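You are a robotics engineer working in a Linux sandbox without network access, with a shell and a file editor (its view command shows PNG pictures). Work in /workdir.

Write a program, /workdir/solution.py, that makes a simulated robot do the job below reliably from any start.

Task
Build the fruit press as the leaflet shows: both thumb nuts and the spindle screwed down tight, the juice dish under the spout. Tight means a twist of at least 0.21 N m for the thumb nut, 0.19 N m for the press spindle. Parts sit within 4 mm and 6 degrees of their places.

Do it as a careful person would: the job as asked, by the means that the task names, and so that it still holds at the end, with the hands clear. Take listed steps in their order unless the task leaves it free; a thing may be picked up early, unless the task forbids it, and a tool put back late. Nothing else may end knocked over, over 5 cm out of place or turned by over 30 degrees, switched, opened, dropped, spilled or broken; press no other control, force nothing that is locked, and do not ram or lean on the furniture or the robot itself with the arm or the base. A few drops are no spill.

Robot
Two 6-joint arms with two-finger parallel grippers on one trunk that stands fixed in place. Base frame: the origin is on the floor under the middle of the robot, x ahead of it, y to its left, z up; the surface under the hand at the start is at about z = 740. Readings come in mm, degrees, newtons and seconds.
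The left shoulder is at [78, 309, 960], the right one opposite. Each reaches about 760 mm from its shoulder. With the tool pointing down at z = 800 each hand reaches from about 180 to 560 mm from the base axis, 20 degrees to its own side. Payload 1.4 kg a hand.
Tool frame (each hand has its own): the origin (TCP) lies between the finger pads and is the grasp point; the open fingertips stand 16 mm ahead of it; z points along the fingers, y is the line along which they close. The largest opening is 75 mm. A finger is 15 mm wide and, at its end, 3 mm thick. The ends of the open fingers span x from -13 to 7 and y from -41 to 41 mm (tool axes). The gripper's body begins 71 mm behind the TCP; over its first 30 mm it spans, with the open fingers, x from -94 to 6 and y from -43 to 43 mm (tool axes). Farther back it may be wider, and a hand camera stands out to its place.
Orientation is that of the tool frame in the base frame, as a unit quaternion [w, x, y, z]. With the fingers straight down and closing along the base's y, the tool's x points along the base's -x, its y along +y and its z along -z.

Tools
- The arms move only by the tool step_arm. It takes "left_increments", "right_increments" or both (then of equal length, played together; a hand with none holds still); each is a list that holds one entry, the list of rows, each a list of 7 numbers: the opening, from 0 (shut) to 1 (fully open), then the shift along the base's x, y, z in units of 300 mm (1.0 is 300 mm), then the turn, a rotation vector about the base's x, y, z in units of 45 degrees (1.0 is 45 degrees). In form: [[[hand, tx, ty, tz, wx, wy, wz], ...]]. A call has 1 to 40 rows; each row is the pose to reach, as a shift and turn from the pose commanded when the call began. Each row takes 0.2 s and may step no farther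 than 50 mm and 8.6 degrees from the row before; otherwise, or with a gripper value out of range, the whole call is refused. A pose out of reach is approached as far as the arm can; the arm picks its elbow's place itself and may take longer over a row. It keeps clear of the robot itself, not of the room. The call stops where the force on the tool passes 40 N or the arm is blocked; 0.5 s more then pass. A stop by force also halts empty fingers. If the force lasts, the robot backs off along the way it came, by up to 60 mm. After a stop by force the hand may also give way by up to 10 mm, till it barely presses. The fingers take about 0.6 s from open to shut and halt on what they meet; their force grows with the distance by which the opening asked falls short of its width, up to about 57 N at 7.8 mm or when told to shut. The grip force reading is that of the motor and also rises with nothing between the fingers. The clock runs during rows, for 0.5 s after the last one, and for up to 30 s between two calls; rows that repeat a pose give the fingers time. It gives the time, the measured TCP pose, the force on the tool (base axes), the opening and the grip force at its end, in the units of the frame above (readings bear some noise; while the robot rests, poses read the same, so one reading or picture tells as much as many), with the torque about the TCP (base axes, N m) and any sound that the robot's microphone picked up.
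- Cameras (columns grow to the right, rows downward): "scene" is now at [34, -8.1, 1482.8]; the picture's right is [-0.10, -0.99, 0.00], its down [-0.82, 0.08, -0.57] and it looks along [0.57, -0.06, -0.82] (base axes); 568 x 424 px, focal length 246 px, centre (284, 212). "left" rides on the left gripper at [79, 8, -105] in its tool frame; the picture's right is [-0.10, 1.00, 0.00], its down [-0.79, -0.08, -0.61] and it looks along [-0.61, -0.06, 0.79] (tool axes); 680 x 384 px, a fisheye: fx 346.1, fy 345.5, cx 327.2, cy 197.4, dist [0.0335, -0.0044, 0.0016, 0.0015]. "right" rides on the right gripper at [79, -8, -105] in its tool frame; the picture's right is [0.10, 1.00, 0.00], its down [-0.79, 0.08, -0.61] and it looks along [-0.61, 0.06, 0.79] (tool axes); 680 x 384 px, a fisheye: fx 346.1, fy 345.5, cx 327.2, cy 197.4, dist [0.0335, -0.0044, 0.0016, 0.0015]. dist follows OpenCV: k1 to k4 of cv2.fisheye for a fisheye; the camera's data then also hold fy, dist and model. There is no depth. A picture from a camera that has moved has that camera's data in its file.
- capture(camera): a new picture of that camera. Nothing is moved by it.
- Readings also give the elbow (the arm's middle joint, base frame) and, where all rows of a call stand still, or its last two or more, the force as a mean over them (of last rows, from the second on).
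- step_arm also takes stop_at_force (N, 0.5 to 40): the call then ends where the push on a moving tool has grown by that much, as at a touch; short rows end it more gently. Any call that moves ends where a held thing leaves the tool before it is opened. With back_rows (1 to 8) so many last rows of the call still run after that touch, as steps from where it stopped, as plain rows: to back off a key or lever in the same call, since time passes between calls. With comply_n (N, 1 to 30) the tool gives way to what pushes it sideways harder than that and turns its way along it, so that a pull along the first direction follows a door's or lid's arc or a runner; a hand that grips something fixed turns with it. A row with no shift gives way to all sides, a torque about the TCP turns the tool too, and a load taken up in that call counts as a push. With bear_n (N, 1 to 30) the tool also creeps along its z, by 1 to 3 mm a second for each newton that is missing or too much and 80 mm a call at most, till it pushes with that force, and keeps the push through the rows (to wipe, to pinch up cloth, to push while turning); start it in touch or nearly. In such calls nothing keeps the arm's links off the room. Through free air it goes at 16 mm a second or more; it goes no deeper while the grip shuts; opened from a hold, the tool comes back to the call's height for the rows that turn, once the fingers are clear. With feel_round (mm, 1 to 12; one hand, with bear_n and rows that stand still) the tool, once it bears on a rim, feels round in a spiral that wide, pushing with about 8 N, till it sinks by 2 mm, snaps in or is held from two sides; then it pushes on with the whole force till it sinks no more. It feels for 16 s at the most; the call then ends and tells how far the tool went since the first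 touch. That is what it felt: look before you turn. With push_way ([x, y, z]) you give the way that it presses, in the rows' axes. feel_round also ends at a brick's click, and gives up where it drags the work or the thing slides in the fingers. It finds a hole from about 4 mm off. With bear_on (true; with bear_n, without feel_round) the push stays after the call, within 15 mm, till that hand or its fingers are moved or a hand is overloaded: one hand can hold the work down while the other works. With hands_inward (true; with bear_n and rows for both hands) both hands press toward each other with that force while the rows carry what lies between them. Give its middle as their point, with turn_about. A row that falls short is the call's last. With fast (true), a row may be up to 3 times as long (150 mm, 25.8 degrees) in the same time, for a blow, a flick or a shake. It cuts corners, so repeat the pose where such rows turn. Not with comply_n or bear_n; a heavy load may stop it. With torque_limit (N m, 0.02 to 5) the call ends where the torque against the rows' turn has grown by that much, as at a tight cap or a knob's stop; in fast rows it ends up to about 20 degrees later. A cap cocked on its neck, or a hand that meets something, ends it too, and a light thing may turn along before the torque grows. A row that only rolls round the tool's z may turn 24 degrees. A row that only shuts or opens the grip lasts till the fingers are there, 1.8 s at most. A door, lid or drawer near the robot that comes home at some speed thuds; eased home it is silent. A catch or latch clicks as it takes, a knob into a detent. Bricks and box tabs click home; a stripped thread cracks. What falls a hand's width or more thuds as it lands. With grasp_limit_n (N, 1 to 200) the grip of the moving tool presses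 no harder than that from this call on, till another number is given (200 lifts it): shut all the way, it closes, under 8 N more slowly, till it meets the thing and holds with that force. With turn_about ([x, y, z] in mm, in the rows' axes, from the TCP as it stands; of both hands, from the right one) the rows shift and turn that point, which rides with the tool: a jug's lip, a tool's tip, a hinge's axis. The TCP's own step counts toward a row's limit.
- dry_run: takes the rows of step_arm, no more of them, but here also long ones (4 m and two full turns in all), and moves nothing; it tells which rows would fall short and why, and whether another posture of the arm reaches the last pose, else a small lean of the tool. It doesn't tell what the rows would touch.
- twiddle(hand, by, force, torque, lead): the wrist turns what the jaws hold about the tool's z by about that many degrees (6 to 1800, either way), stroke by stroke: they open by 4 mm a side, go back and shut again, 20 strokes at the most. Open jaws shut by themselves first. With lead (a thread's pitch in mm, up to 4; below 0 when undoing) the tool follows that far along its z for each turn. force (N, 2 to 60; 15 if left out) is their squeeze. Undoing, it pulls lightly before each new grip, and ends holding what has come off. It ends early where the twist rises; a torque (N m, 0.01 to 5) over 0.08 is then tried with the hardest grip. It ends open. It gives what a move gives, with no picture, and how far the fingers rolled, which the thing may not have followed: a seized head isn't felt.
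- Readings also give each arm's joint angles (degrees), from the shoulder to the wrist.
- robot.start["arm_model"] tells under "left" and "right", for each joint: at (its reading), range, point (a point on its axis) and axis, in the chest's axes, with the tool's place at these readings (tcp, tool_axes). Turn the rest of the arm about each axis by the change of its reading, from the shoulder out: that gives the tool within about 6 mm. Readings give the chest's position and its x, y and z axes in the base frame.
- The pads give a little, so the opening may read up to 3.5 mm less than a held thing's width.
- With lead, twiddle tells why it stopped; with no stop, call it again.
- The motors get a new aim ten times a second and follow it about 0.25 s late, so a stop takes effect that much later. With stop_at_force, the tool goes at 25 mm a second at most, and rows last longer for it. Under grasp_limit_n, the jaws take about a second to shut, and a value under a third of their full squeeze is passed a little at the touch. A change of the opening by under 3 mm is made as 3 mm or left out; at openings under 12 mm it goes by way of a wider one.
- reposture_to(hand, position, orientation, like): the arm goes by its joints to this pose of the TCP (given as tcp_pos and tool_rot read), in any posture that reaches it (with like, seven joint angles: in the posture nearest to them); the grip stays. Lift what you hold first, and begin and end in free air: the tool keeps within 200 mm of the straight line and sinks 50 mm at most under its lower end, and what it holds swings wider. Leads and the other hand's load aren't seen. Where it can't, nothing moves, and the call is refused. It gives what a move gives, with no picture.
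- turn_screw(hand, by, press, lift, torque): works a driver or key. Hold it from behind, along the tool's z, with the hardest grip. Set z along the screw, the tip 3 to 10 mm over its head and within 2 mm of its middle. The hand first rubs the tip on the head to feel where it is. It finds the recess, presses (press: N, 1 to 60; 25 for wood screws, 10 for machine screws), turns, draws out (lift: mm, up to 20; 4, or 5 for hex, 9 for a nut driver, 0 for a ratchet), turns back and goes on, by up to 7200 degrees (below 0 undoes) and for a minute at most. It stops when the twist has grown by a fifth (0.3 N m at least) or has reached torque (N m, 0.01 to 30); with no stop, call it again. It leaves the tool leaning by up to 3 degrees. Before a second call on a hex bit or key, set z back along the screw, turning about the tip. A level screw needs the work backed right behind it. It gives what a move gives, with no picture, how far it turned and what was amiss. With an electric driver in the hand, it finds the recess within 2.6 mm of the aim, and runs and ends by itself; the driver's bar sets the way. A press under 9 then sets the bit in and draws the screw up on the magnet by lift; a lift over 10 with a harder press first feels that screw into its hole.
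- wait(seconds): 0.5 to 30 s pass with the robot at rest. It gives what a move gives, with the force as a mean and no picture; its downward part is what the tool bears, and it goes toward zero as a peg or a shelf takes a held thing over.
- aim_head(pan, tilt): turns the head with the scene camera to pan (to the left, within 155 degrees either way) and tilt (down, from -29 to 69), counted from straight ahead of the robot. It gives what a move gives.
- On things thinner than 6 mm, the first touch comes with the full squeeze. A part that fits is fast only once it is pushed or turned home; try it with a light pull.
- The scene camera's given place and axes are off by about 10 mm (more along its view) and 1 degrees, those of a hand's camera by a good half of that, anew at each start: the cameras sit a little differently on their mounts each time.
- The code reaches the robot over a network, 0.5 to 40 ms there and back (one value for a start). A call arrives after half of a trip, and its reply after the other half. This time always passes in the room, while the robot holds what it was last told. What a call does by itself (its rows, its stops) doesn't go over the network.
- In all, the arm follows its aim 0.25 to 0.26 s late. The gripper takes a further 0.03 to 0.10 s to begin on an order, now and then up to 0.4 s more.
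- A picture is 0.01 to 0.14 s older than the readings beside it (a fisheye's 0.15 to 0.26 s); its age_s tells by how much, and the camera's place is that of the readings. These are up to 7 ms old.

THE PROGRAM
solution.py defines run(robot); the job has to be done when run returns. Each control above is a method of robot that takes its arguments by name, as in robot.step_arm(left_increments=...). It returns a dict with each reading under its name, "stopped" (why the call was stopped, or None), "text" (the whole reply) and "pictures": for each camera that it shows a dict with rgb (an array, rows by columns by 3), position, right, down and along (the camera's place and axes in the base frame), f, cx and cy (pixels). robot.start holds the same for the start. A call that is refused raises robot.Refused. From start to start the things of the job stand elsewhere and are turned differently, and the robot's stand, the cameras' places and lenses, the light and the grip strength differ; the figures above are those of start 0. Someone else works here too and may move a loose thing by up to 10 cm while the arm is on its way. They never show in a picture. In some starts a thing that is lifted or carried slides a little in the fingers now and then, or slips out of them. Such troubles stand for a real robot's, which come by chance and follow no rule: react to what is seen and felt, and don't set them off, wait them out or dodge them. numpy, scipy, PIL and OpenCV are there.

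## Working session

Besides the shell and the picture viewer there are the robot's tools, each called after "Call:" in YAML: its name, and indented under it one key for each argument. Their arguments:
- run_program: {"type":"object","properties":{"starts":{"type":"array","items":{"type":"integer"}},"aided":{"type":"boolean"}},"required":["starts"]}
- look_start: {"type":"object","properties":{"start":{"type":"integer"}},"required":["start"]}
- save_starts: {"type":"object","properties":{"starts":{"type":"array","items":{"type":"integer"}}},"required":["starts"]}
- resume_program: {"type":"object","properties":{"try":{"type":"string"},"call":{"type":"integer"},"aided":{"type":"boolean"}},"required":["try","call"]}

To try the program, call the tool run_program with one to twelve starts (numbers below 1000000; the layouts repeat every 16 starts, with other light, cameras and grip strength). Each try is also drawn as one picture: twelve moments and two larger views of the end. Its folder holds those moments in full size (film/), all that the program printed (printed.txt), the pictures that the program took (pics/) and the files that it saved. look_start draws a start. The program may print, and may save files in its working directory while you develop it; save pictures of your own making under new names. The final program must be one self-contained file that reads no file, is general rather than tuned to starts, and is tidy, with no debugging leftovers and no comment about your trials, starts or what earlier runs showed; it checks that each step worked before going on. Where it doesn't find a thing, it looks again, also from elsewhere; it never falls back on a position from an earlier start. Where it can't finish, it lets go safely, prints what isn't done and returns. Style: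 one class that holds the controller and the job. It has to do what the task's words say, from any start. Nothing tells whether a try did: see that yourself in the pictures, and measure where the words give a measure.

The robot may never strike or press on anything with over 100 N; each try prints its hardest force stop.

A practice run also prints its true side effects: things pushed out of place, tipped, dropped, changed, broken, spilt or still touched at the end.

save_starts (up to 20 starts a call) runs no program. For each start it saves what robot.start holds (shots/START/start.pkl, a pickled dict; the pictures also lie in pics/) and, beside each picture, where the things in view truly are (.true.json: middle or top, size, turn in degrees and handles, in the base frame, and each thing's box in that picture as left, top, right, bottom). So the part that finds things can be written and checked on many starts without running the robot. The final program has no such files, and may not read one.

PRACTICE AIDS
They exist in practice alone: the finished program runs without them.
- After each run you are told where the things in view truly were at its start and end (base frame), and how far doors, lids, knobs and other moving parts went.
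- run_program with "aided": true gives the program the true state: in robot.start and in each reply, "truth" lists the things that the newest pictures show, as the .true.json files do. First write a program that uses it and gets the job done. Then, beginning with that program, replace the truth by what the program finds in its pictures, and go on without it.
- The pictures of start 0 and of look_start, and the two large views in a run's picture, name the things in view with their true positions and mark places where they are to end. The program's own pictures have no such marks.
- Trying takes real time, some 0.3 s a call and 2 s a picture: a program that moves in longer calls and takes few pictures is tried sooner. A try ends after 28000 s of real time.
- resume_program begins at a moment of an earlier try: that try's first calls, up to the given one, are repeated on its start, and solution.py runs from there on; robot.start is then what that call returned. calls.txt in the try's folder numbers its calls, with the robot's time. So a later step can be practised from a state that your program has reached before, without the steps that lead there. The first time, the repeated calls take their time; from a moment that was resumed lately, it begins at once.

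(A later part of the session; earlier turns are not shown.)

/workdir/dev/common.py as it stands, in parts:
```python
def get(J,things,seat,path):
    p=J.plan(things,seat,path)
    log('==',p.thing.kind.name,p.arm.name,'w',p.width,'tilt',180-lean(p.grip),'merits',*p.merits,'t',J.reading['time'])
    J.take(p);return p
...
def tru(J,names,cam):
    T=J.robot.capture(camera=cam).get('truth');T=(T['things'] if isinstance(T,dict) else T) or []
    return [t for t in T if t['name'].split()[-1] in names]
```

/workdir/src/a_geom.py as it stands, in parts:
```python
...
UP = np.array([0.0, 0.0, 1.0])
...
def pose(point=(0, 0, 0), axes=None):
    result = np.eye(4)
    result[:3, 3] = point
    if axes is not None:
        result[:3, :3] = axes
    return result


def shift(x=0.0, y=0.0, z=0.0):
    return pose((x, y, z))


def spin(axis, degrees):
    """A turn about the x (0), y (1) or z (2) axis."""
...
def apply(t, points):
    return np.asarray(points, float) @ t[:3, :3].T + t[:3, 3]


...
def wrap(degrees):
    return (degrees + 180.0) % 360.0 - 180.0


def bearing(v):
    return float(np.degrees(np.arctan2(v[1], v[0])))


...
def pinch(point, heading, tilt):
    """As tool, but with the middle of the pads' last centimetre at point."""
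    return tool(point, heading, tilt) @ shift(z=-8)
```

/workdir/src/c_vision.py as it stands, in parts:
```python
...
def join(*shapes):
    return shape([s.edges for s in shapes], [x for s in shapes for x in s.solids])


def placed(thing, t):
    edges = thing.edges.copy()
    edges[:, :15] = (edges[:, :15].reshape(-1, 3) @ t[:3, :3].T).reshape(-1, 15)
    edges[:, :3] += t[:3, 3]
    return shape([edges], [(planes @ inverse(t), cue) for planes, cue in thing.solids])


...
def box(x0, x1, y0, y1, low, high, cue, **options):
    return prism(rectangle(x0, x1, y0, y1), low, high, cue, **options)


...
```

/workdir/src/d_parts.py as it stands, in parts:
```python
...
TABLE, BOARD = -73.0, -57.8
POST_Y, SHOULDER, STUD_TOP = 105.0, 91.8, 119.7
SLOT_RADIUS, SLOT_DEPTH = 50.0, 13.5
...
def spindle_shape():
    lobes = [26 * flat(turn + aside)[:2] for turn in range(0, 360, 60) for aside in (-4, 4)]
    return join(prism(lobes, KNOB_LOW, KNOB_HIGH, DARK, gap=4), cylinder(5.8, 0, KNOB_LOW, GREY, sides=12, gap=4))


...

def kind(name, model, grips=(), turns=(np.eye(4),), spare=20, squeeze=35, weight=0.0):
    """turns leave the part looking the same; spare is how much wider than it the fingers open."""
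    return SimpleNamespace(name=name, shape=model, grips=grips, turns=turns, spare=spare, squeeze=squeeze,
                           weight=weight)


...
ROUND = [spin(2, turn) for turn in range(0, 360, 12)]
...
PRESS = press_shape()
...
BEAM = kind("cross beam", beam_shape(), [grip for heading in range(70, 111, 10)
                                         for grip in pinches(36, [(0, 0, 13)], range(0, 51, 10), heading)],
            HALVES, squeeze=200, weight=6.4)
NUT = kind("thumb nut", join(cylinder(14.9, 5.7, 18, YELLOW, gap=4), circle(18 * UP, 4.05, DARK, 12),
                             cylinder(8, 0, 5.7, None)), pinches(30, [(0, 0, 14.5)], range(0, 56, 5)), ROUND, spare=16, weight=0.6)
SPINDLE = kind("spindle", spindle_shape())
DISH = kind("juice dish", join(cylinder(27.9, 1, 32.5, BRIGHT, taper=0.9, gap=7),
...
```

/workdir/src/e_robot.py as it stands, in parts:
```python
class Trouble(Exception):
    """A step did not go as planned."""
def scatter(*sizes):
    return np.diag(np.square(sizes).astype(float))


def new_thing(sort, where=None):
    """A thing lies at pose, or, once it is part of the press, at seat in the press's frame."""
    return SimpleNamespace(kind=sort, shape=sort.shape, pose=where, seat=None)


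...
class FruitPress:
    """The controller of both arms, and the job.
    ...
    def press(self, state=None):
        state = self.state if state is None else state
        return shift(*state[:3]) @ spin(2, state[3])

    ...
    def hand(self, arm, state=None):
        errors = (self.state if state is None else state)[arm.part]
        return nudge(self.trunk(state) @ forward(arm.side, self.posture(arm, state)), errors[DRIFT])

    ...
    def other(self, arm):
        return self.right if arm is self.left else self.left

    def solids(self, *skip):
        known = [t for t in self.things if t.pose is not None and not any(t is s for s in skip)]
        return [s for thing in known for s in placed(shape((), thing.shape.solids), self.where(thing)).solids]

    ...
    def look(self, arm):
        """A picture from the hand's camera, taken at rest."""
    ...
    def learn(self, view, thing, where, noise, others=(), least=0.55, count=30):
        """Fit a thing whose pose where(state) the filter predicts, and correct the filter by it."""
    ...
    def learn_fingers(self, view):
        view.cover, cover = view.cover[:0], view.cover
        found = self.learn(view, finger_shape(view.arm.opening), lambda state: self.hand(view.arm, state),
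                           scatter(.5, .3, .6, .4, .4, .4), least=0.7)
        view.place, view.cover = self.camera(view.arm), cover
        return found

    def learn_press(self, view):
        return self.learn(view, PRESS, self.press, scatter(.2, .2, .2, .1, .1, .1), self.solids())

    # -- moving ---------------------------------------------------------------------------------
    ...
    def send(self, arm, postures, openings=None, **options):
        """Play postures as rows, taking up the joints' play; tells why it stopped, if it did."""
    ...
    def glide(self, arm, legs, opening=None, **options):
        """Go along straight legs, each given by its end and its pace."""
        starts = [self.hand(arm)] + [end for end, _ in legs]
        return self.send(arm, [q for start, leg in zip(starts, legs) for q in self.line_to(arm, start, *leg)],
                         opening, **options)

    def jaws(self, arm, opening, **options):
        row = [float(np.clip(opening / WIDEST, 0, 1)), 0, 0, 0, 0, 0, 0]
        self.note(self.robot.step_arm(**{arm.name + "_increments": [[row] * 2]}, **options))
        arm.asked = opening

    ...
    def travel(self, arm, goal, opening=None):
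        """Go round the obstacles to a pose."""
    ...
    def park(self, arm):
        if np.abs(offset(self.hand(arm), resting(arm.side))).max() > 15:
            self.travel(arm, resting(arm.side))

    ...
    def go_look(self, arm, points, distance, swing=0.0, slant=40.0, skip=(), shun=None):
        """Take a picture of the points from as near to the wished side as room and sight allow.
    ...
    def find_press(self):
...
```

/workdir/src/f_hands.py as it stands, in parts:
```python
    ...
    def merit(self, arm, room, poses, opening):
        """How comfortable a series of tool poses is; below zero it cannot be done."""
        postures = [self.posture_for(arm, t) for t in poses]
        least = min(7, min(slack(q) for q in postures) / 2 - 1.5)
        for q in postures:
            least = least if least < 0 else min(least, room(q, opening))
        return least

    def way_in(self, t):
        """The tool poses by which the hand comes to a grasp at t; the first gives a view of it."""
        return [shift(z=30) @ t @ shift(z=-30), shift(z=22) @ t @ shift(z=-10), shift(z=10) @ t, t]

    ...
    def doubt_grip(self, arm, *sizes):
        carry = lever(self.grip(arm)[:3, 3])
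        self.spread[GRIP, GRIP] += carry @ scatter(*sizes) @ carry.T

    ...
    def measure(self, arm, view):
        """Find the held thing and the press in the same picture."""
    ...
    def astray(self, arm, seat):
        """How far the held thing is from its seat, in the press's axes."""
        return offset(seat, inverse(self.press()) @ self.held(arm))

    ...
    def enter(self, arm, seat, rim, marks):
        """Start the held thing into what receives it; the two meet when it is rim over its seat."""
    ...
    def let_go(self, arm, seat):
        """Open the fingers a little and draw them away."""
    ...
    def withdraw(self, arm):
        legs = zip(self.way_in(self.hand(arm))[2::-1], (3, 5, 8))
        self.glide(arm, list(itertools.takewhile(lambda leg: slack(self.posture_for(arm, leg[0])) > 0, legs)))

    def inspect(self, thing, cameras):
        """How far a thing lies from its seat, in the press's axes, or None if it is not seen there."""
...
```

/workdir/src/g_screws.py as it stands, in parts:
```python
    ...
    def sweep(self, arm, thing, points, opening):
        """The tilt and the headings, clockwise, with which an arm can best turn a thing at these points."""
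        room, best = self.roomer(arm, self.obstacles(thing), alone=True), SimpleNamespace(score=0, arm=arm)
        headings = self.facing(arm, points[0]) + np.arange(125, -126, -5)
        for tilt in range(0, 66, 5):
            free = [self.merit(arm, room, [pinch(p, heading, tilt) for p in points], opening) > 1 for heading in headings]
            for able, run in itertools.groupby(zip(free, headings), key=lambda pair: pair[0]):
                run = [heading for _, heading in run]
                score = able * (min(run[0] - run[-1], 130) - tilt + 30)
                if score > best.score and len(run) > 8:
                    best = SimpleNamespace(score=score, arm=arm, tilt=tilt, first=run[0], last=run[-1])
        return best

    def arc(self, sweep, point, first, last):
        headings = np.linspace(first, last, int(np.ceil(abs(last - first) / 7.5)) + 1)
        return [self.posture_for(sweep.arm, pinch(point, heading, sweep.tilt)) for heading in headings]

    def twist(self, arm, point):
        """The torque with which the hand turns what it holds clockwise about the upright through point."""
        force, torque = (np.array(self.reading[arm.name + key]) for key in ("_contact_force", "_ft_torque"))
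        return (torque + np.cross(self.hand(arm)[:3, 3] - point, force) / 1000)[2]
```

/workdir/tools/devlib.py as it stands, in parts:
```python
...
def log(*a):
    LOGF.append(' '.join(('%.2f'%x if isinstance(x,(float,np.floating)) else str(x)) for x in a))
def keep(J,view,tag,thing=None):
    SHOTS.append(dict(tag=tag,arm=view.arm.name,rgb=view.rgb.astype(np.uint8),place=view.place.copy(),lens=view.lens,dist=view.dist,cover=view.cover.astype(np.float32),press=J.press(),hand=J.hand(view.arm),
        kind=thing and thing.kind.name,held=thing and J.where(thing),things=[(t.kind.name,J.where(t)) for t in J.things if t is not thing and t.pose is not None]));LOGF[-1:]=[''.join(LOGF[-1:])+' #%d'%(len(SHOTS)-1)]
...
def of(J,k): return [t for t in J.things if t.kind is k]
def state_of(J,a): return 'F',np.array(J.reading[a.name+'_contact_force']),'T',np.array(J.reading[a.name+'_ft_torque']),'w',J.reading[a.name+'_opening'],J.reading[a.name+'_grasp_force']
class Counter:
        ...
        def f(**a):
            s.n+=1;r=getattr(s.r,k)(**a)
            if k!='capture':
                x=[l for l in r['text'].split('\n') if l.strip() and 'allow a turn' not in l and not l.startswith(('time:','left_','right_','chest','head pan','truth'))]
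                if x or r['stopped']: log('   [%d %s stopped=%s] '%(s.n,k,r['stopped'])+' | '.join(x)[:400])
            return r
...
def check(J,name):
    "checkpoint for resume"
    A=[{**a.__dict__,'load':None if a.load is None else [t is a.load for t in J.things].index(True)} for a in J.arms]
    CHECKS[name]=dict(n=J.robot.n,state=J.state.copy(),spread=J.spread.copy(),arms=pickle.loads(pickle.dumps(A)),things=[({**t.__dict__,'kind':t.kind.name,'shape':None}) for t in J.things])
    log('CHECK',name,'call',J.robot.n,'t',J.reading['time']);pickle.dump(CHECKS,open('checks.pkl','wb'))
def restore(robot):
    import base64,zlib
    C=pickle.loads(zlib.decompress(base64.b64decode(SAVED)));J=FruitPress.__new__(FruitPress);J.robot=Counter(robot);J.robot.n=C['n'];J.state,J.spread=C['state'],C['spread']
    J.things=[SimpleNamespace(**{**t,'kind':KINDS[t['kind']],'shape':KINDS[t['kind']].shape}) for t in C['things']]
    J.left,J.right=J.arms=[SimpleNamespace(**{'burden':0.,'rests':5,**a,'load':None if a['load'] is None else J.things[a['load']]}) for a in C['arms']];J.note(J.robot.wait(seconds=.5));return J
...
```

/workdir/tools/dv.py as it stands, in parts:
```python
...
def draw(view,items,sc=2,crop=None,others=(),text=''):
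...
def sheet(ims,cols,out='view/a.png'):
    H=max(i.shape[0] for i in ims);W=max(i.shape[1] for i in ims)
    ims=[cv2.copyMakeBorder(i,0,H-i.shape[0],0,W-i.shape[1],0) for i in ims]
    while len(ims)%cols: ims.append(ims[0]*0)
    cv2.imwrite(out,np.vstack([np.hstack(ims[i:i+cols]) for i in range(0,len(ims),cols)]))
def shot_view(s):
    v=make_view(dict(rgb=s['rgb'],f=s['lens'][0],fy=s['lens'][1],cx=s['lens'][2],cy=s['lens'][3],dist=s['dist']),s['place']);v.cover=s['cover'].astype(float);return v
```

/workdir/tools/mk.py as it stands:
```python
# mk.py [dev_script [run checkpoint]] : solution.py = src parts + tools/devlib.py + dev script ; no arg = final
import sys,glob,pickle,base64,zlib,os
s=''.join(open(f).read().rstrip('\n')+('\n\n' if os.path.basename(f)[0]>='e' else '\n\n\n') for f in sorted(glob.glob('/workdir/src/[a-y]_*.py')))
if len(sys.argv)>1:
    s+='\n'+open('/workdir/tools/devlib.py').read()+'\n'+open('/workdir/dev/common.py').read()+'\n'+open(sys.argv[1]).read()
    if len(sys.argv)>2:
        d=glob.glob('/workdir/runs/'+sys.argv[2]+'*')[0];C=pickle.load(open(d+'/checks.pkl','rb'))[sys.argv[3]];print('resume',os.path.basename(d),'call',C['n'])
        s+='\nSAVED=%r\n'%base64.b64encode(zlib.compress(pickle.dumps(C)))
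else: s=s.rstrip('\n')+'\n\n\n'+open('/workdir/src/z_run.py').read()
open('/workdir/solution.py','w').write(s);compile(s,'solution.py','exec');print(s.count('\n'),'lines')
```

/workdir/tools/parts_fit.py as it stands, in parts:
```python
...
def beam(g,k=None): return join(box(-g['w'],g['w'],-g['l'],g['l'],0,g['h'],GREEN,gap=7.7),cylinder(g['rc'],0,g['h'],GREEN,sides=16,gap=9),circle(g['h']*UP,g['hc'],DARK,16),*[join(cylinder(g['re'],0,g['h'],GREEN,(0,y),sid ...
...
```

```bash
cd /workdir
python - <<'E'
p='/workdir/src/g_screws.py';s=open(p).read()
s=s.replace("score = able * (min(run[0] - run[-1], 130) - tilt + 30)","score = able * (min(run[0] - run[-1], 180) - 2 * tilt + 100)")
s=s.replace("tilt=tilt, first=run[0], last=run[-1])","tilt=tilt, first=run[0], last=run[-1])")
s+='''
    def screw(self, thing, seat):
        """Turn a thing that sits on its thread down to its seat, stroke by stroke, till it is tight."""
        thread, rest = thing.kind.thread, thing.seat[2, 3] - seat[2, 3]
        opening, low = thread.width + 17, apply(self.press() @ seat, (0, 0, thread.height))
        sweep = max((self.sweep(arm, thing, [low + rest * UP, low], opening) for arm in self.arms),
                    key=lambda s: s.score)
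        if not sweep.score:
            raise Trouble("no room to turn the %s" % thing.kind.name)
        arm, span = sweep.arm, min(sweep.first - sweep.last, 180)
        first = (sweep.first + sweep.last + span) / 2
        log("sweep", arm.name, sweep.tilt, sweep.first, sweep.last)
        self.park(self.other(arm))
        way = self.way_in(pinch(low + rest * UP, first - span / 2, sweep.tilt))
        self.travel(arm, way[0], opening)
        self.learn_press(self.look(arm))
        self.glide(arm, list(zip(way[1:], (6, 4, 2))), stop_at_force=18)
        heading, twists = first - span / 2, []
        for _ in range(int((rest / thread.pitch + 4) * 360 / span)):
            point = low + max(rest, 0) * UP
            self.send(arm, self.arc(sweep, point, heading, first), opening)
            self.jaws(arm, 0, grasp_limit_n=thread.squeeze)
            w, t0 = arm.opening, self.twist(arm, point)
            stopped = self.send(arm, self.arc(sweep, point, first, first - span), torque_limit=0.55)
            twists.append(self.twist(arm, point))
            heading = first - span + wrap(bearing(self.hand(arm)[:, 1]) - 90 - first + span)
            log(len(twists), stopped, "w", w, "twist", t0, twists[-1], "rest", rest, "head", heading, "pinch", apply(self.hand(arm), (0, 0, 8)) - point, *state_of(self, arm))
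            rest -= thread.pitch * (first - heading) / 360
            if stopped or twists[-1] > 0.36:
                break
            self.jaws(arm, opening)
        thing.seat = seat
        return sweep, point, first, heading
'''
open(p,'w').write(s)
p='/workdir/src/d_parts.py';s=open(p).read()
s=s.replace("squeeze=35, weight=0.0):","squeeze=35, weight=0.0, thread=None):").replace("weight=weight)","weight=weight, thread=thread)")
s=s.replace("ROUND, spare=16, weight=0.6)","ROUND,\n           spare=16, weight=0.6, thread=SimpleNamespace(pitch=1.25, height=14.5, width=30, squeeze=40))")
s=s.replace('SPINDLE = kind("spindle", spindle_shape())','''SPINDLE = kind("spindle", spindle_shape(),
               [(pinch((-18, 0, 76), 0, 90) @ spin(2, roll), 16) for roll in (-90, 90)], ROUND, squeeze=200, weight=1.0,
               thread=SimpleNamespace(pitch=3.0, height=79, width=52, squeeze=25))''')
s=s.replace("POST_Y, SHOULDER, STUD_TOP = 105.0, 91.8, 119.7","POST_Y, SHOULDER, BEAM_TOP, STUD_TOP, CAP_TOP = 105.0, 91.8, 107.8, 119.7, 89.0")
open(p,'w').write(s)
p='/workdir/src/e_robot.py';s=open(p).read()
s=s.replace('''        return self.learn(view, PRESS, self.press, scatter(.2, .2, .2, .1, .1, .1), self.solids())
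''','''        beams = [thing for thing in self.things if thing.kind is BEAM and thing.seat is not None]
        model = join(PRESS, *(placed(beam.shape, beam.seat) for beam in beams))
        return self.learn(view, model, self.press, scatter(.2, .2, .2, .1, .1, .1), self.solids(*beams))
''')
open(p,'w').write(s)
E
cat > dev/n3.py <<'E'
@guarded
def run(robot):
    J=restore(robot);a=J.right;n,n2=of(J,NUT);seat=shift(0,-105,BEAM_TOP);n.seat=seat@shift(z=3.4);J.withdraw(a)
    J.screw(n,seat);J.jaws(a,47);J.withdraw(a);J.inspect(n,[a]);check(J,'nut1')
    seat=shift(0,105,BEAM_TOP)
    p=get(J,[n2],seat,[(0,0,20),(0,0,6)]);a=p.arm;check(J,'nutheld')
    J.enter(a,p.seat,11.9,[(0,0,0),(0,0,10),(0,0,-8),(0,0,-25)]);J.doubt_grip(a,1,.3,1,.5,2,.5)
    for c in J.arms: J.measure(a,J.look(c));log(J.astray(a,p.seat))
    log(tru(J,['nut'],J.other(a).name))
    J.let_go(a,p.seat@shift(z=7.5));check(J,'nuton')
    sw,pt,first,h=J.screw(n2,seat);a=sw.arm;J.jaws(a,47);J.withdraw(a);J.inspect(n2,[a]);check(J,'nuts')
    way=J.way_in(pinch(pt,h,sw.tilt));J.glide(a,list(zip(way[1:],(6,4,2))));J.send(a,J.arc(sw,pt,h,first));J.jaws(a,0,grasp_limit_n=200)
    for k in range(3):
        r=J.send(a,J.arc(sw,pt,first-20*k,first-20*k-20));log('full',r,J.twist(a,pt),*state_of(J,a),[t['yaw'] for t in tru(J,['nut'],a.name)])
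E
python tools/mk.py dev/n3.py 029 k8
```

```text
resume 029_start4 call 421
1361 lines
```

Call:
resume_program:
  try: "029_start4"
  call: 421
  aided: true

```text
start 4: the program ran to its end; ended at 848 s after 3 calls; force stops 0; side effects: none; picture: runs/030_start4/film.png
truly, at the start (base frame, mm): press base middle [407.0, -89.0, 836.0], turned -84.0 degrees; beech stave middle [520.0, 319.0, 787.0], turned -89.0 degrees; beech stave middle [521.0, 269.0, 787.0], turned -89.0 degrees; beech stave middle [522.0, 219.0, 787.0], turned -89.0 degrees; beech stave middle [523.0, 169.0, 787.0], turned -89.0 degrees; beech stave middle [524.0, 119.0, 787.0], turned -89.0 degrees; beech stave middle [455.0, 318.0, 787.0], turned -89.0 degrees; beech stave middle [456.0, 268.0, 787.0], turned -89.0 degrees; beech stave middle [457.0, 218.0, 787.0], turned -89.0 degrees; beech stave middle [458.0, 168.0, 787.0], turned -89.0 degrees; beech stave middle [459.0, 118.0, 787.0], turned -89.0 degrees; steel hoop middle [338.0, 165.0, 752.0], turned -89.0 degrees; pressing plate middle [488.0, -320.0, 789.0], turned -90.0 degrees; cross beam middle [293.0, -390.0, 753.0], turned -90.0 degrees; juice dish middle [345.0, 283.0, 761.0], turned 44.0 degrees; thumb nut middle [395.0, -308.0, 754.0], turned 92.0 degrees
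truly, at the end (base frame, mm): press base middle [407.0, -89.0, 836.0], turned -84.0 degrees; beech stave middle [392.0, -90.0, 842.0], turned 96.0 degrees; beech stave middle [405.0, -118.0, 842.0], turned -47.0 degrees; beech stave middle [479.0, -51.0, 842.0], turned -48.0 degrees; beech stave middle [491.0, -79.0, 842.0], turned -84.0 degrees; beech stave middle [485.0, -109.0, 842.0], turned -120.0 degrees; beech stave middle [399.0, -60.0, 843.0], turned 60.0 degrees; beech stave middle [421.0, -40.0, 842.0], turned -156.0 degrees; beech stave middle [432.0, -134.0, 842.0], turned -10.0 degrees; beech stave middle [452.0, -36.0, 842.0], turned -10.0 degrees; beech stave middle [462.0, -130.0, 842.0], turned -156.0 degrees; steel hoop middle [441.0, -84.0, 881.0], turned -69.0 degrees; pressing plate middle [442.0, -83.0, 858.0], turned -84.0 degrees; cross beam middle [442.0, -84.0, 913.0], turned -84.0 degrees; juice dish middle [345.0, 283.0, 761.0], turned 44.0 degrees; thumb nut middle [453.0, -189.0, 933.0], turned -121.0 degrees
 "solution.py", line 1275, in run
    try: f(robot)
         ~^^^^^^^
  File "solution.py", line 1349, in run
    J.screw(n,seat);J.jaws(a,47);J.withdraw(a);J.inspect(n,[a]);check(J,'nut1')
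    ~~~~~~~^^^^^^^^
  File "solution.py", line 1241, in screw
    self.travel(arm, way[0], opening)
    ~~~~~~~~~~~^^^^^^^^^^^^^^^^^^^^^^
  File "solution.py", line 956, in travel
    corners = self.route(arm, goal, self.roomer(arm, self.obstacles()), widest)
  File "solution.py", line 948, in route
    raise Trouble("no free way for the %s arm" % arm.name)
<run_path>.Trouble: no free way for the right arm
```

```bash
cd /workdir && cut -c1-230 runs/030*/out.txt
```

```text
sweep right 0 130.77 -99.23
Traceback (most recent call last):
  File "solution.py", line 1275, in run
    try: f(robot)
         ~^^^^^^^
  File "solution.py", line 1349, in run
    J.screw(n,seat);J.jaws(a,47);J.withdraw(a);J.inspect(n,[a]);check(J,'nut1')
    ~~~~~~~^^^^^^^^
  File "solution.py", line 1241, in screw
    self.travel(arm, way[0], opening)
    ~~~~~~~~~~~^^^^^^^^^^^^^^^^^^^^^^
  File "solution.py", line 956, in travel
    corners = self.route(arm, goal, self.roomer(arm, self.obstacles()), widest)
  File "solution.py", line 948, in route
    raise Trouble("no free way for the %s arm" % arm.name)
<run_path>.Trouble: no free way for the right arm

real 121
```

```bash
cd /workdir && python - <<'E'
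p='/workdir/src/g_screws.py';s=open(p).read()
s=s.replace('''                if score > best.score and len(run) > 8:
''','''                way = self.way_in(pinch(points[0], np.mean(run), tilt))
                if score > best.score and len(run) > 8 and self.merit(arm, room, way, opening) > 0:
''')
open(p,'w').write(s)
E
python tools/mk.py dev/n3.py 029 k8
```

```text
resume 029_start4 call 421
1362 lines
```

Call:
resume_program:
  try: "029_start4"
  call: 421
  aided: true

```text
start 4: the program ran to its end; ended at 955 s after 38 calls; force stops 0; side effects: press tray b is still touched; press nut2 is still touched; picture: runs/031_start4/film.png
truly, at the start (base frame, mm): press base middle [407.0, -89.0, 836.0], turned -84.0 degrees; beech stave middle [520.0, 319.0, 787.0], turned -89.0 degrees; beech stave middle [521.0, 269.0, 787.0], turned -89.0 degrees; beech stave middle [522.0, 219.0, 787.0], turned -89.0 degrees; beech stave middle [523.0, 169.0, 787.0], turned -89.0 degrees; beech stave middle [524.0, 119.0, 787.0], turned -89.0 degrees; beech stave middle [455.0, 318.0, 787.0], turned -89.0 degrees; beech stave middle [456.0, 268.0, 787.0], turned -89.0 degrees; beech stave middle [457.0, 218.0, 787.0], turned -89.0 degrees; beech stave middle [458.0, 168.0, 787.0], turned -89.0 degrees; beech stave middle [459.0, 118.0, 787.0], turned -89.0 degrees; steel hoop middle [338.0, 165.0, 752.0], turned -89.0 degrees; pressing plate middle [488.0, -320.0, 789.0], turned -90.0 degrees; cross beam middle [293.0, -390.0, 753.0], turned -90.0 degrees; juice dish middle [345.0, 283.0, 761.0], turned 44.0 degrees; thumb nut middle [395.0, -308.0, 754.0], turned 92.0 degrees
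truly, at the end (base frame, mm): press base middle [407.0, -89.0, 836.0], turned -84.0 degrees; beech stave middle [392.0, -90.0, 842.0], turned 96.0 degrees; beech stave middle [405.0, -118.0, 842.0], turned -47.0 degrees; beech stave middle [479.0, -51.0, 842.0], turned -48.0 degrees; beech stave middle [491.0, -79.0, 842.0], turned -84.0 degrees; beech stave middle [485.0, -109.0, 842.0], turned -120.0 degrees; beech stave middle [399.0, -60.0, 842.0], turned 60.0 degrees; beech stave middle [421.0, -40.0, 842.0], turned -156.0 degrees; beech stave middle [432.0, -134.0, 842.0], turned -10.0 degrees; beech stave middle [452.0, -36.0, 842.0], turned -10.0 degrees; beech stave middle [462.0, -130.0, 842.0], turned -156.0 degrees; steel hoop middle [441.0, -84.0, 880.0], turned -69.0 degrees; pressing plate middle [442.0, -83.0, 858.0], turned -84.0 degrees; cross beam middle [442.0, -85.0, 913.0], turned -84.0 degrees; juice dish middle [345.0, 283.0, 761.0], turned 44.0 degrees; thumb nut middle [453.0, -189.0, 930.0], turned -55.0 degrees
Traceback (most recent call last):
  File "solution.py", line 1276, in run
    try: f(robot)
         ~^^^^^^^
  File "solution.py", line 1352, in run
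    p=get(J,[n2],seat,[(0,0,20),(0,0,6)]);a=p.arm;check(J,'nutheld')
  File "solution.py", line 1327, in get
    J.take(p);return p
    ~~~~~~^^^
  File "solution.py", line 1110, in take
    raise Trouble("the fingers missed the %s" % sort.name)
<run_path>.Trouble: the fingers missed the thumb nut
```

```bash
cd /workdir && cut -c1-230 runs/031*/out.txt
```

```text
sweep right 10 125.77 -94.23
1 None w 28.50 twist -0.02 0.09 rest 3.40 head -73.92 pinch [-0.82  1.09 -1.65] F [-3.7 -0.5  0.4] T [ 0.1  -0.29  0.08] w 28.50 32.90
2 None w 28.30 twist -0.01 0.09 rest 2.78 head -73.76 pinch [-0.63  0.47 -2.62] F [-5.8 -2.5 -0.3] T [ 0.26 -0.54  0.08] w 28.50 32.90
3 None w 28.30 twist -0.03 0.06 rest 2.15 head -73.65 pinch [-0.2  -0.13 -0.05] F [ 0.1  0.4 -0.4] T [-0.17  0.33  0.06] w 28.30 36.80
4 None w 28.30 twist -0.03 0.04 rest 1.53 head -73.81 pinch [-0.11 -0.43 -0.21] F [3.5 1.8 3.1] T [-0.18  0.35  0.04] w 28.30 32.50
5 None w 28.50 twist -0.01 0.03 rest 0.91 head -73.81 pinch [-0.21  0.29 -0.61] F [3.  1.7 1. ] T [-0.12  0.28  0.04] w 28.50 36.20
   [451 step_arm stopped=stopped in row 18 (right hand): the torque grew by the amount asked; the commanded pose is now the measured one] stopped in row 18 (right hand): the torque grew by the amount asked; the commanded pose is n
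6 stopped in row 18 (right hand): the torque grew by the amount asked; the commanded pose is now the measured one w 28.50 twist -0.02 -0.11 rest 0.28 head -11.28 pinch [ 0.69  0.23 -0.49] F [0.5 0.9 0.9] T [ 0.01 -0.05 -0.11] w 28
inspect 0.90 38 [ 1.01 -0.45 -2.95  0.07  0.42 -0.01] #0
CHECK nut1 call 455 t 939.80
== thumb nut right w 30 tilt 30.00 merits 7 7 t 939.80
sight thumb nut True 0.98 [-0.91 -3.32 -2.12  0.04  0.21 -0.08] #1
at grasp [ 0.76 -0.43  2.78  0.01 -0.36  0.06]
shut [-0.21 -1.24  2.23 -0.4  -0.23 -0.14] F [-1.1 -0.4  0.9] T [0.   0.04 0.06] w 33.10 32.30
Traceback (most recent call last):
  File "solution.py", line 1276, in run
    try: f(robot)
         ~^^^^^^^
  File "solution.py", line 1352, in run
    p=get(J,[n2],seat,[(0,0,20),(0,0,6)]);a=p.arm;check(J,'nutheld')
  File "solution.py", line 1327, in get
    J.take(p);return p
    ~~~~~~^^^
  File "solution.py", line 1110, in take
    raise Trouble("the fingers missed the %s" % sort.name)
<run_path>.Trouble: the fingers missed the thumb nut

real 147
```

```bash
cd /workdir; python - <<'E'
import cv2,numpy as np
ims=[]
for s in range(16):
    a=cv2.imread(f'shots/{s}/pics/000_scene.png')[90:330,70:500];a=cv2.resize(a,None,fx=.95,fy=.95,interpolation=cv2.INTER_AREA);cv2.putText(a,str(s),(4,14),0,.5,(0,0,255),1);ims.append(a)
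cv2.imwrite('view/a.png',np.vstack([np.hstack(ims[i:i+4]) for i in range(0,16,4)]))
E
cat dev/collect.py
```

```text
@guarded
def run(robot):
    J=FruitPress(robot);best,_=J.find_press();T=robot.capture(camera='scene')['truth']
    T=T['things'] if isinstance(T,dict) else T
    log('press',J.state[:4],[t['centre'] for t in T if t['name']=='press base'])
    for t in T:
        if t['name']!='press base':
            a,b,c=np.array(t['size'])/2
            J.things[len(J.things)]=SimpleNamespace(shape=box(-a-8,a+8,-b-8,b+8,-c,c,None),pose=shift(*t['centre'])@spin(2,t['yaw']))
    J.things['sp']=SimpleNamespace(shape=box(400,640,-560,-150,740,800,None),pose=np.eye(4))
    p=J.press()[:3,3];J.things['leaf']=SimpleNamespace(shape=box(p[0]+150,p[0]+300,p[1]-260,p[1]+260,740,1000,None),pose=np.eye(4))
    at=lambda n:np.array([t['centre'] for t in T if t['name']==n]).mean(0)
    for arm in J.arms:
        for swing, slant, distance in ((0, 45, 300), (-35, 35, 260), (35, 60, 240), (0, 65, 230), (25, 35, 260)):
            view = J.go_look(arm, J.press()[:3, 3] + 3 * UP, distance, swing * arm.side, slant)
            a=J.learn_fingers(view);p0=view.place.copy();b=J.learn_press(view);keep(J,view,'press')
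            log(arm.name,a,b,offset(J.press(),p0@inverse(view.place)@J.press()),offset(forward(arm.side,arm.command),forward(arm.side,arm.joints)))
        s=arm.side
        for pt,d,sw,sl in (((340,300*s,745),380,0,25),((530,300*s,745),400,0,45),((300,400*s,745),350,70*s,25)):
            keep(J,J.go_look(arm,np.array(pt),d,sw,sl),'survey')
        for n in (('beech stave','steel hoop','juice dish') if s>0 else ('pressing plate','cross beam','thumb nut','spindle')):
            try: pt=at(n) if n!='spindle' else at('pressing plate')+(-25,-140,-25)
            except Exception: continue
            for sw,sl in ((-35,35),(30,55)):
                try: keep(J,J.go_look(arm,pt,220 if n in('thumb nut','juice dish','spindle') else 260,sw,sl),n)
                except Trouble as e: log(n,e)
        J.park(arm)
    log(J.state[:4],J.state[4:].reshape(-1,6),'sim',J.reading['time'])
```

View /workdir/view/a.png

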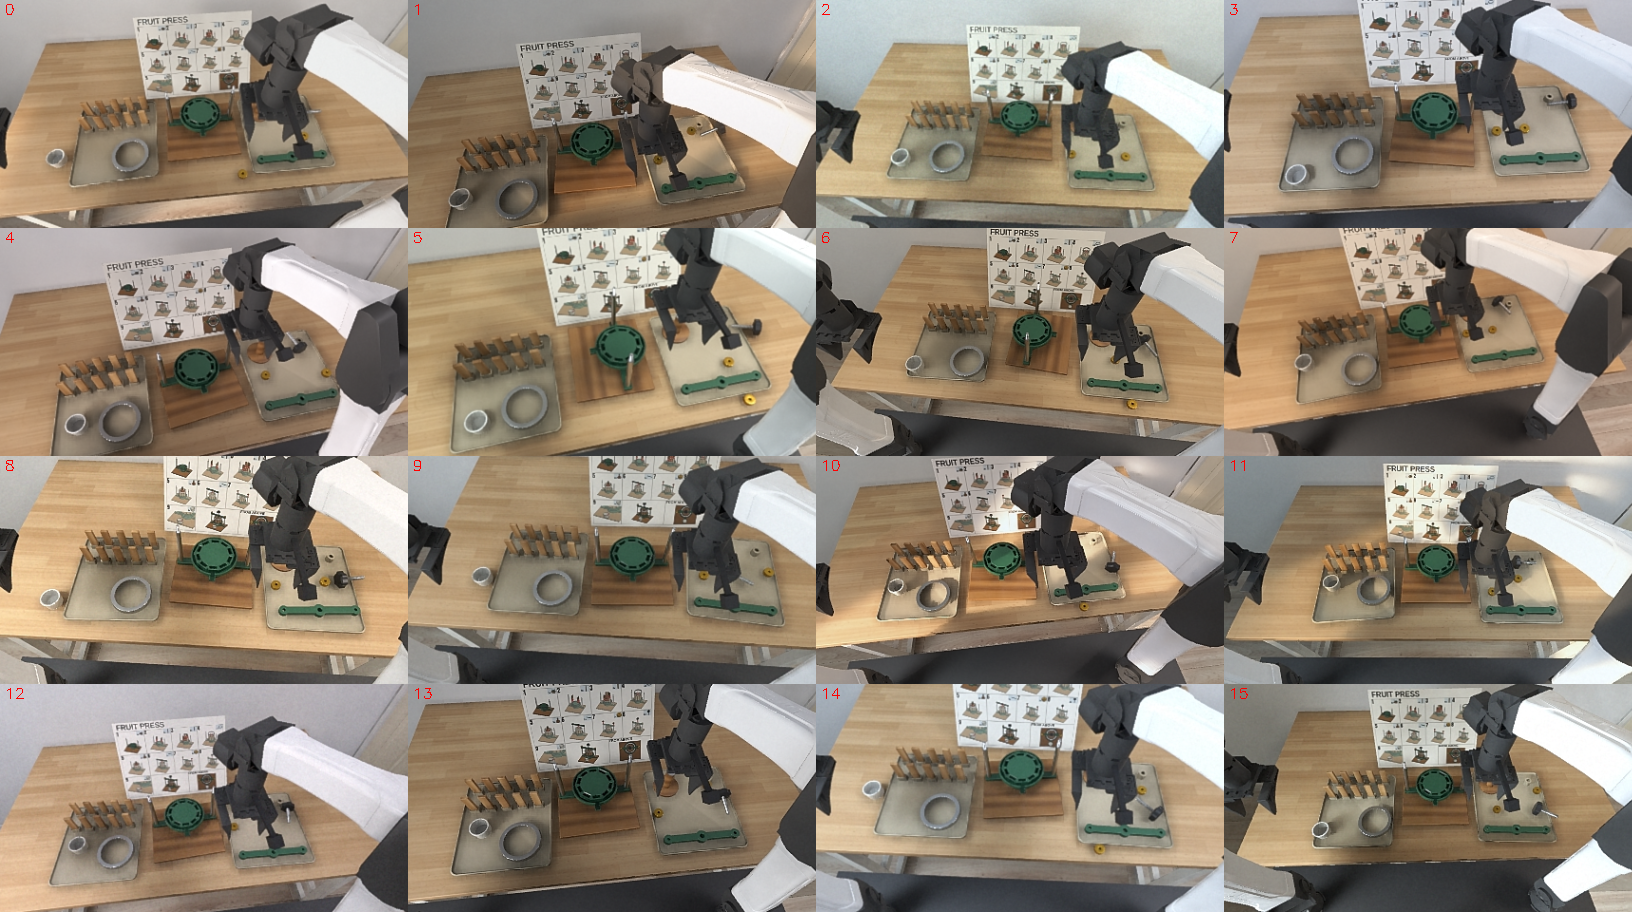

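```bash
cd /workdir && python - <<'E'
exec(open('tools/dv.py').read())
S=pickle.load(open('runs/009_start10/shots.pkl','rb'));print([(i,s['tag']) for i,s in enumerate(S)])
ims=[draw(shot_view(s),[],.6,text=s['tag']) for s in S if s['tag'] in('survey','press')];sheet(ims,4)
E
sed -n 1,30p tools/lay.py
```

```text
[(0, 'press'), (1, 'press'), (2, 'press'), (3, 'press'), (4, 'press'), (5, 'survey'), (6, 'survey'), (7, 'survey'), (8, 'beech stave'), (9, 'beech stave'), (10, 'steel hoop'), (11, 'steel hoop'), (12, 'juice dish'), (13, 'juice dish'), (14, 'press'), (15, 'press'), (16, 'press'), (17, 'press'), (18, 'press'), (19, 'survey'), (20, 'survey'), (21, 'survey'), (22, 'pressing plate'), (23, 'pressing plate'), (24, 'cross beam'), (25, 'cross beam'), (26, 'thumb nut'), (27, 'thumb nut'), (28, 'spindle'), (29, 'spindle')]
import json,glob
for s in range(16):
    T={}
    for c in ['scene','right','left']:
        for t in json.load(open(f'shots/{s}/pics/000_{c}.true.json'))['things']:
            T[(t['name'],tuple(t['centre']))]=t
    print('--',s)
    st=[k[1][:2] for k in T if k[0]=='beech stave']
    print('  staves',len(st),sorted(st)[0],sorted(st)[-1],[T[k]['yaw'] for k in T if k[0]=='beech stave'])
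    for k,t in sorted(T.items()):
        if k[0]!='beech stave': print('  ',t['name'],t['centre'],t['size'],t['yaw'],t['tilt'],t['foot_top_z'],{a:b for a,b in t.items() if a not in('name','centre','size','yaw','tilt','foot_top_z','box')})
```

View /workdir/view/a.png

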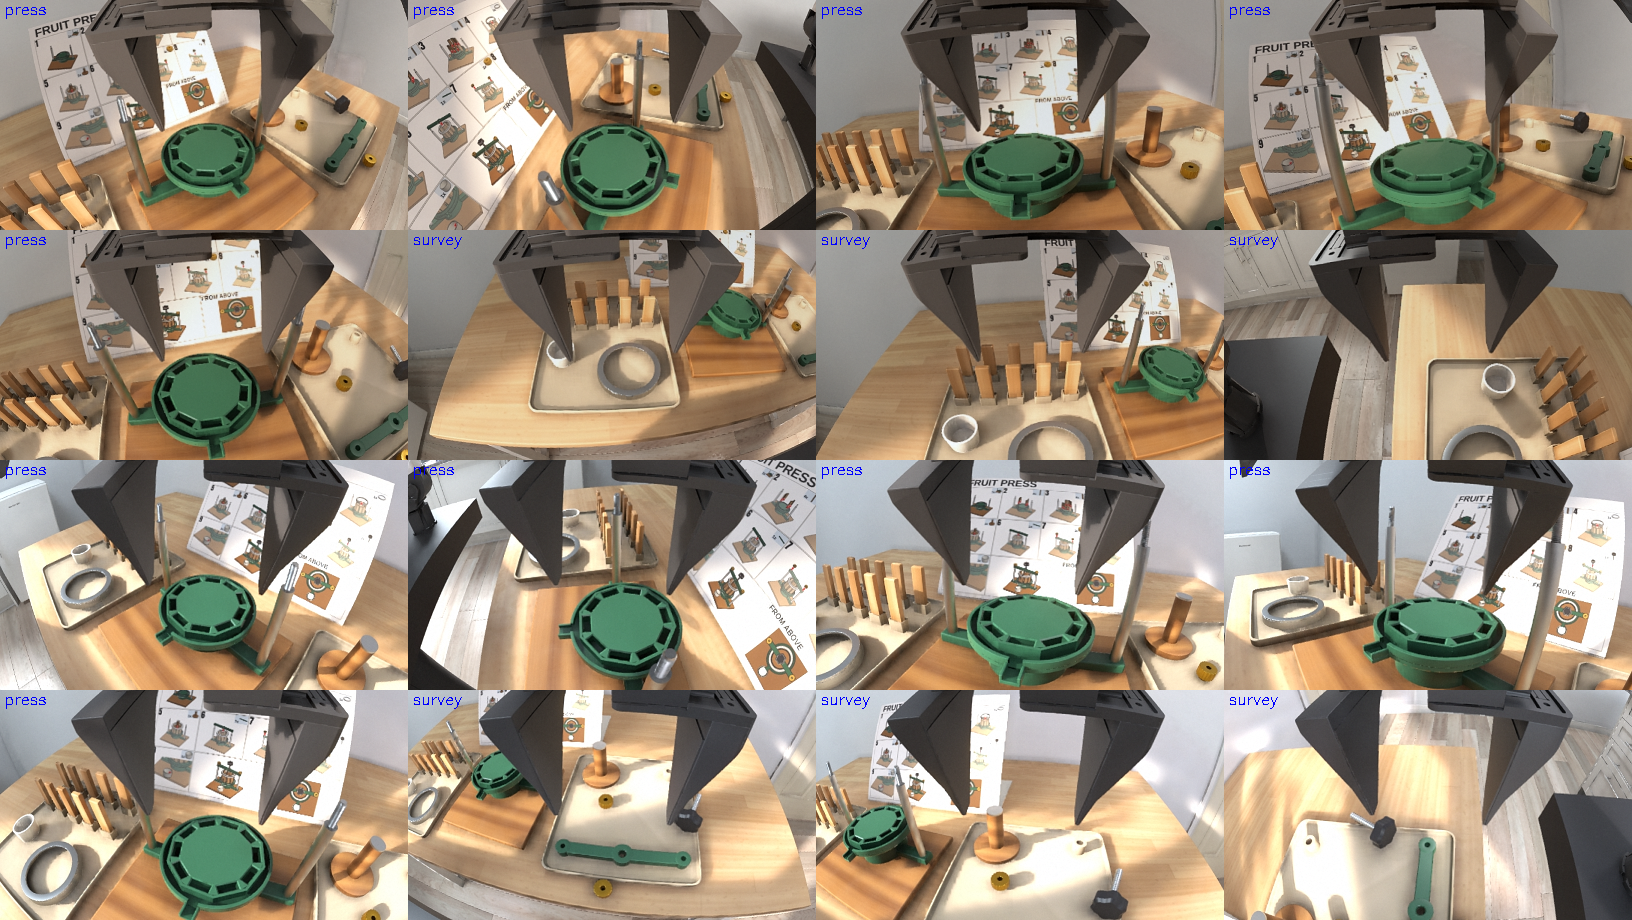

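```bash
cd /workdir && cat > dev/collect2.py <<'E'
@guarded
def run(robot):
    J=FruitPress(Counter(robot));best,fits=J.find_press();TR={}
    log('press',J.state[:4],best.share,sorted([(f.count,round(bearing(f.pose[:,0]))) for f in fits])[::-1][:8])
    cap=robot.capture
    class R2(Counter):
        def capture(s,**a):
            r=cap(**a);T=r.get('truth');T=(T['things'] if isinstance(T,dict) else T) or []
            for t in T: TR[(t['name'],tuple(t['centre']))]=t
            return r
    J.robot=R2(robot);sc=J.robot.capture(camera='scene')['pictures']['scene']
    p=J.press()[:3,3]
    J.things=[new_thing(kind('x',join(box(150,900,-900,900,700,845,None),box(p[0]+135,p[0]+350,p[1]-270,p[1]+270,740,1050,None))),np.eye(4))];slab=J.things[0]
    solids=J.solids
    for arm in J.arms[::-1]:
        for swing, slant, distance in ((0, 45, 300), (-35, 35, 260), (35, 60, 240), (0, 65, 230), (25, 35, 260)):
            view = J.go_look(arm, J.press()[:3, 3] + 3 * UP, distance, swing * arm.side, slant, skip=[slab])
            J.things=[];a=J.learn_fingers(view);b=J.learn_press(view);log(arm.name,a,b,J.last_fit.share,J.last_fit.count);keep(J,view,'press');J.things=[slab]
        p=J.press()[:3,3];s=arm.side
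        for dx,dy,d,sw,sl in ((-190,110,360,10,25),(-190,330,380,0,25),(10,320,400,0,45),(-90,480,380,30,35)):
            view=J.go_look(arm,np.array((p[0]+dx,p[1]+dy*s,745)),d,sw*s,sl,skip=[slab]);J.things=[];J.learn_fingers(view);log('survey');keep(J,view,'survey');J.things=[slab]
        if s<0:
            view=J.go_look(arm,np.array((p[0]+150,p[1]-100,790)),260,-20,55,skip=[slab]);J.things=[];log('leaf');keep(J,view,'leaf');J.things=[slab]
        J.park(arm)
    log(J.state[:6],J.state[6:42].reshape(-1,6),'sim',J.reading['time'])
    pickle.dump(dict(truth=list(TR.values()),scene=sc,state=J.state),open('truth.pkl','wb'))
E
python tools/mk.py dev/collect2.py
```

```text
1372 lines
```

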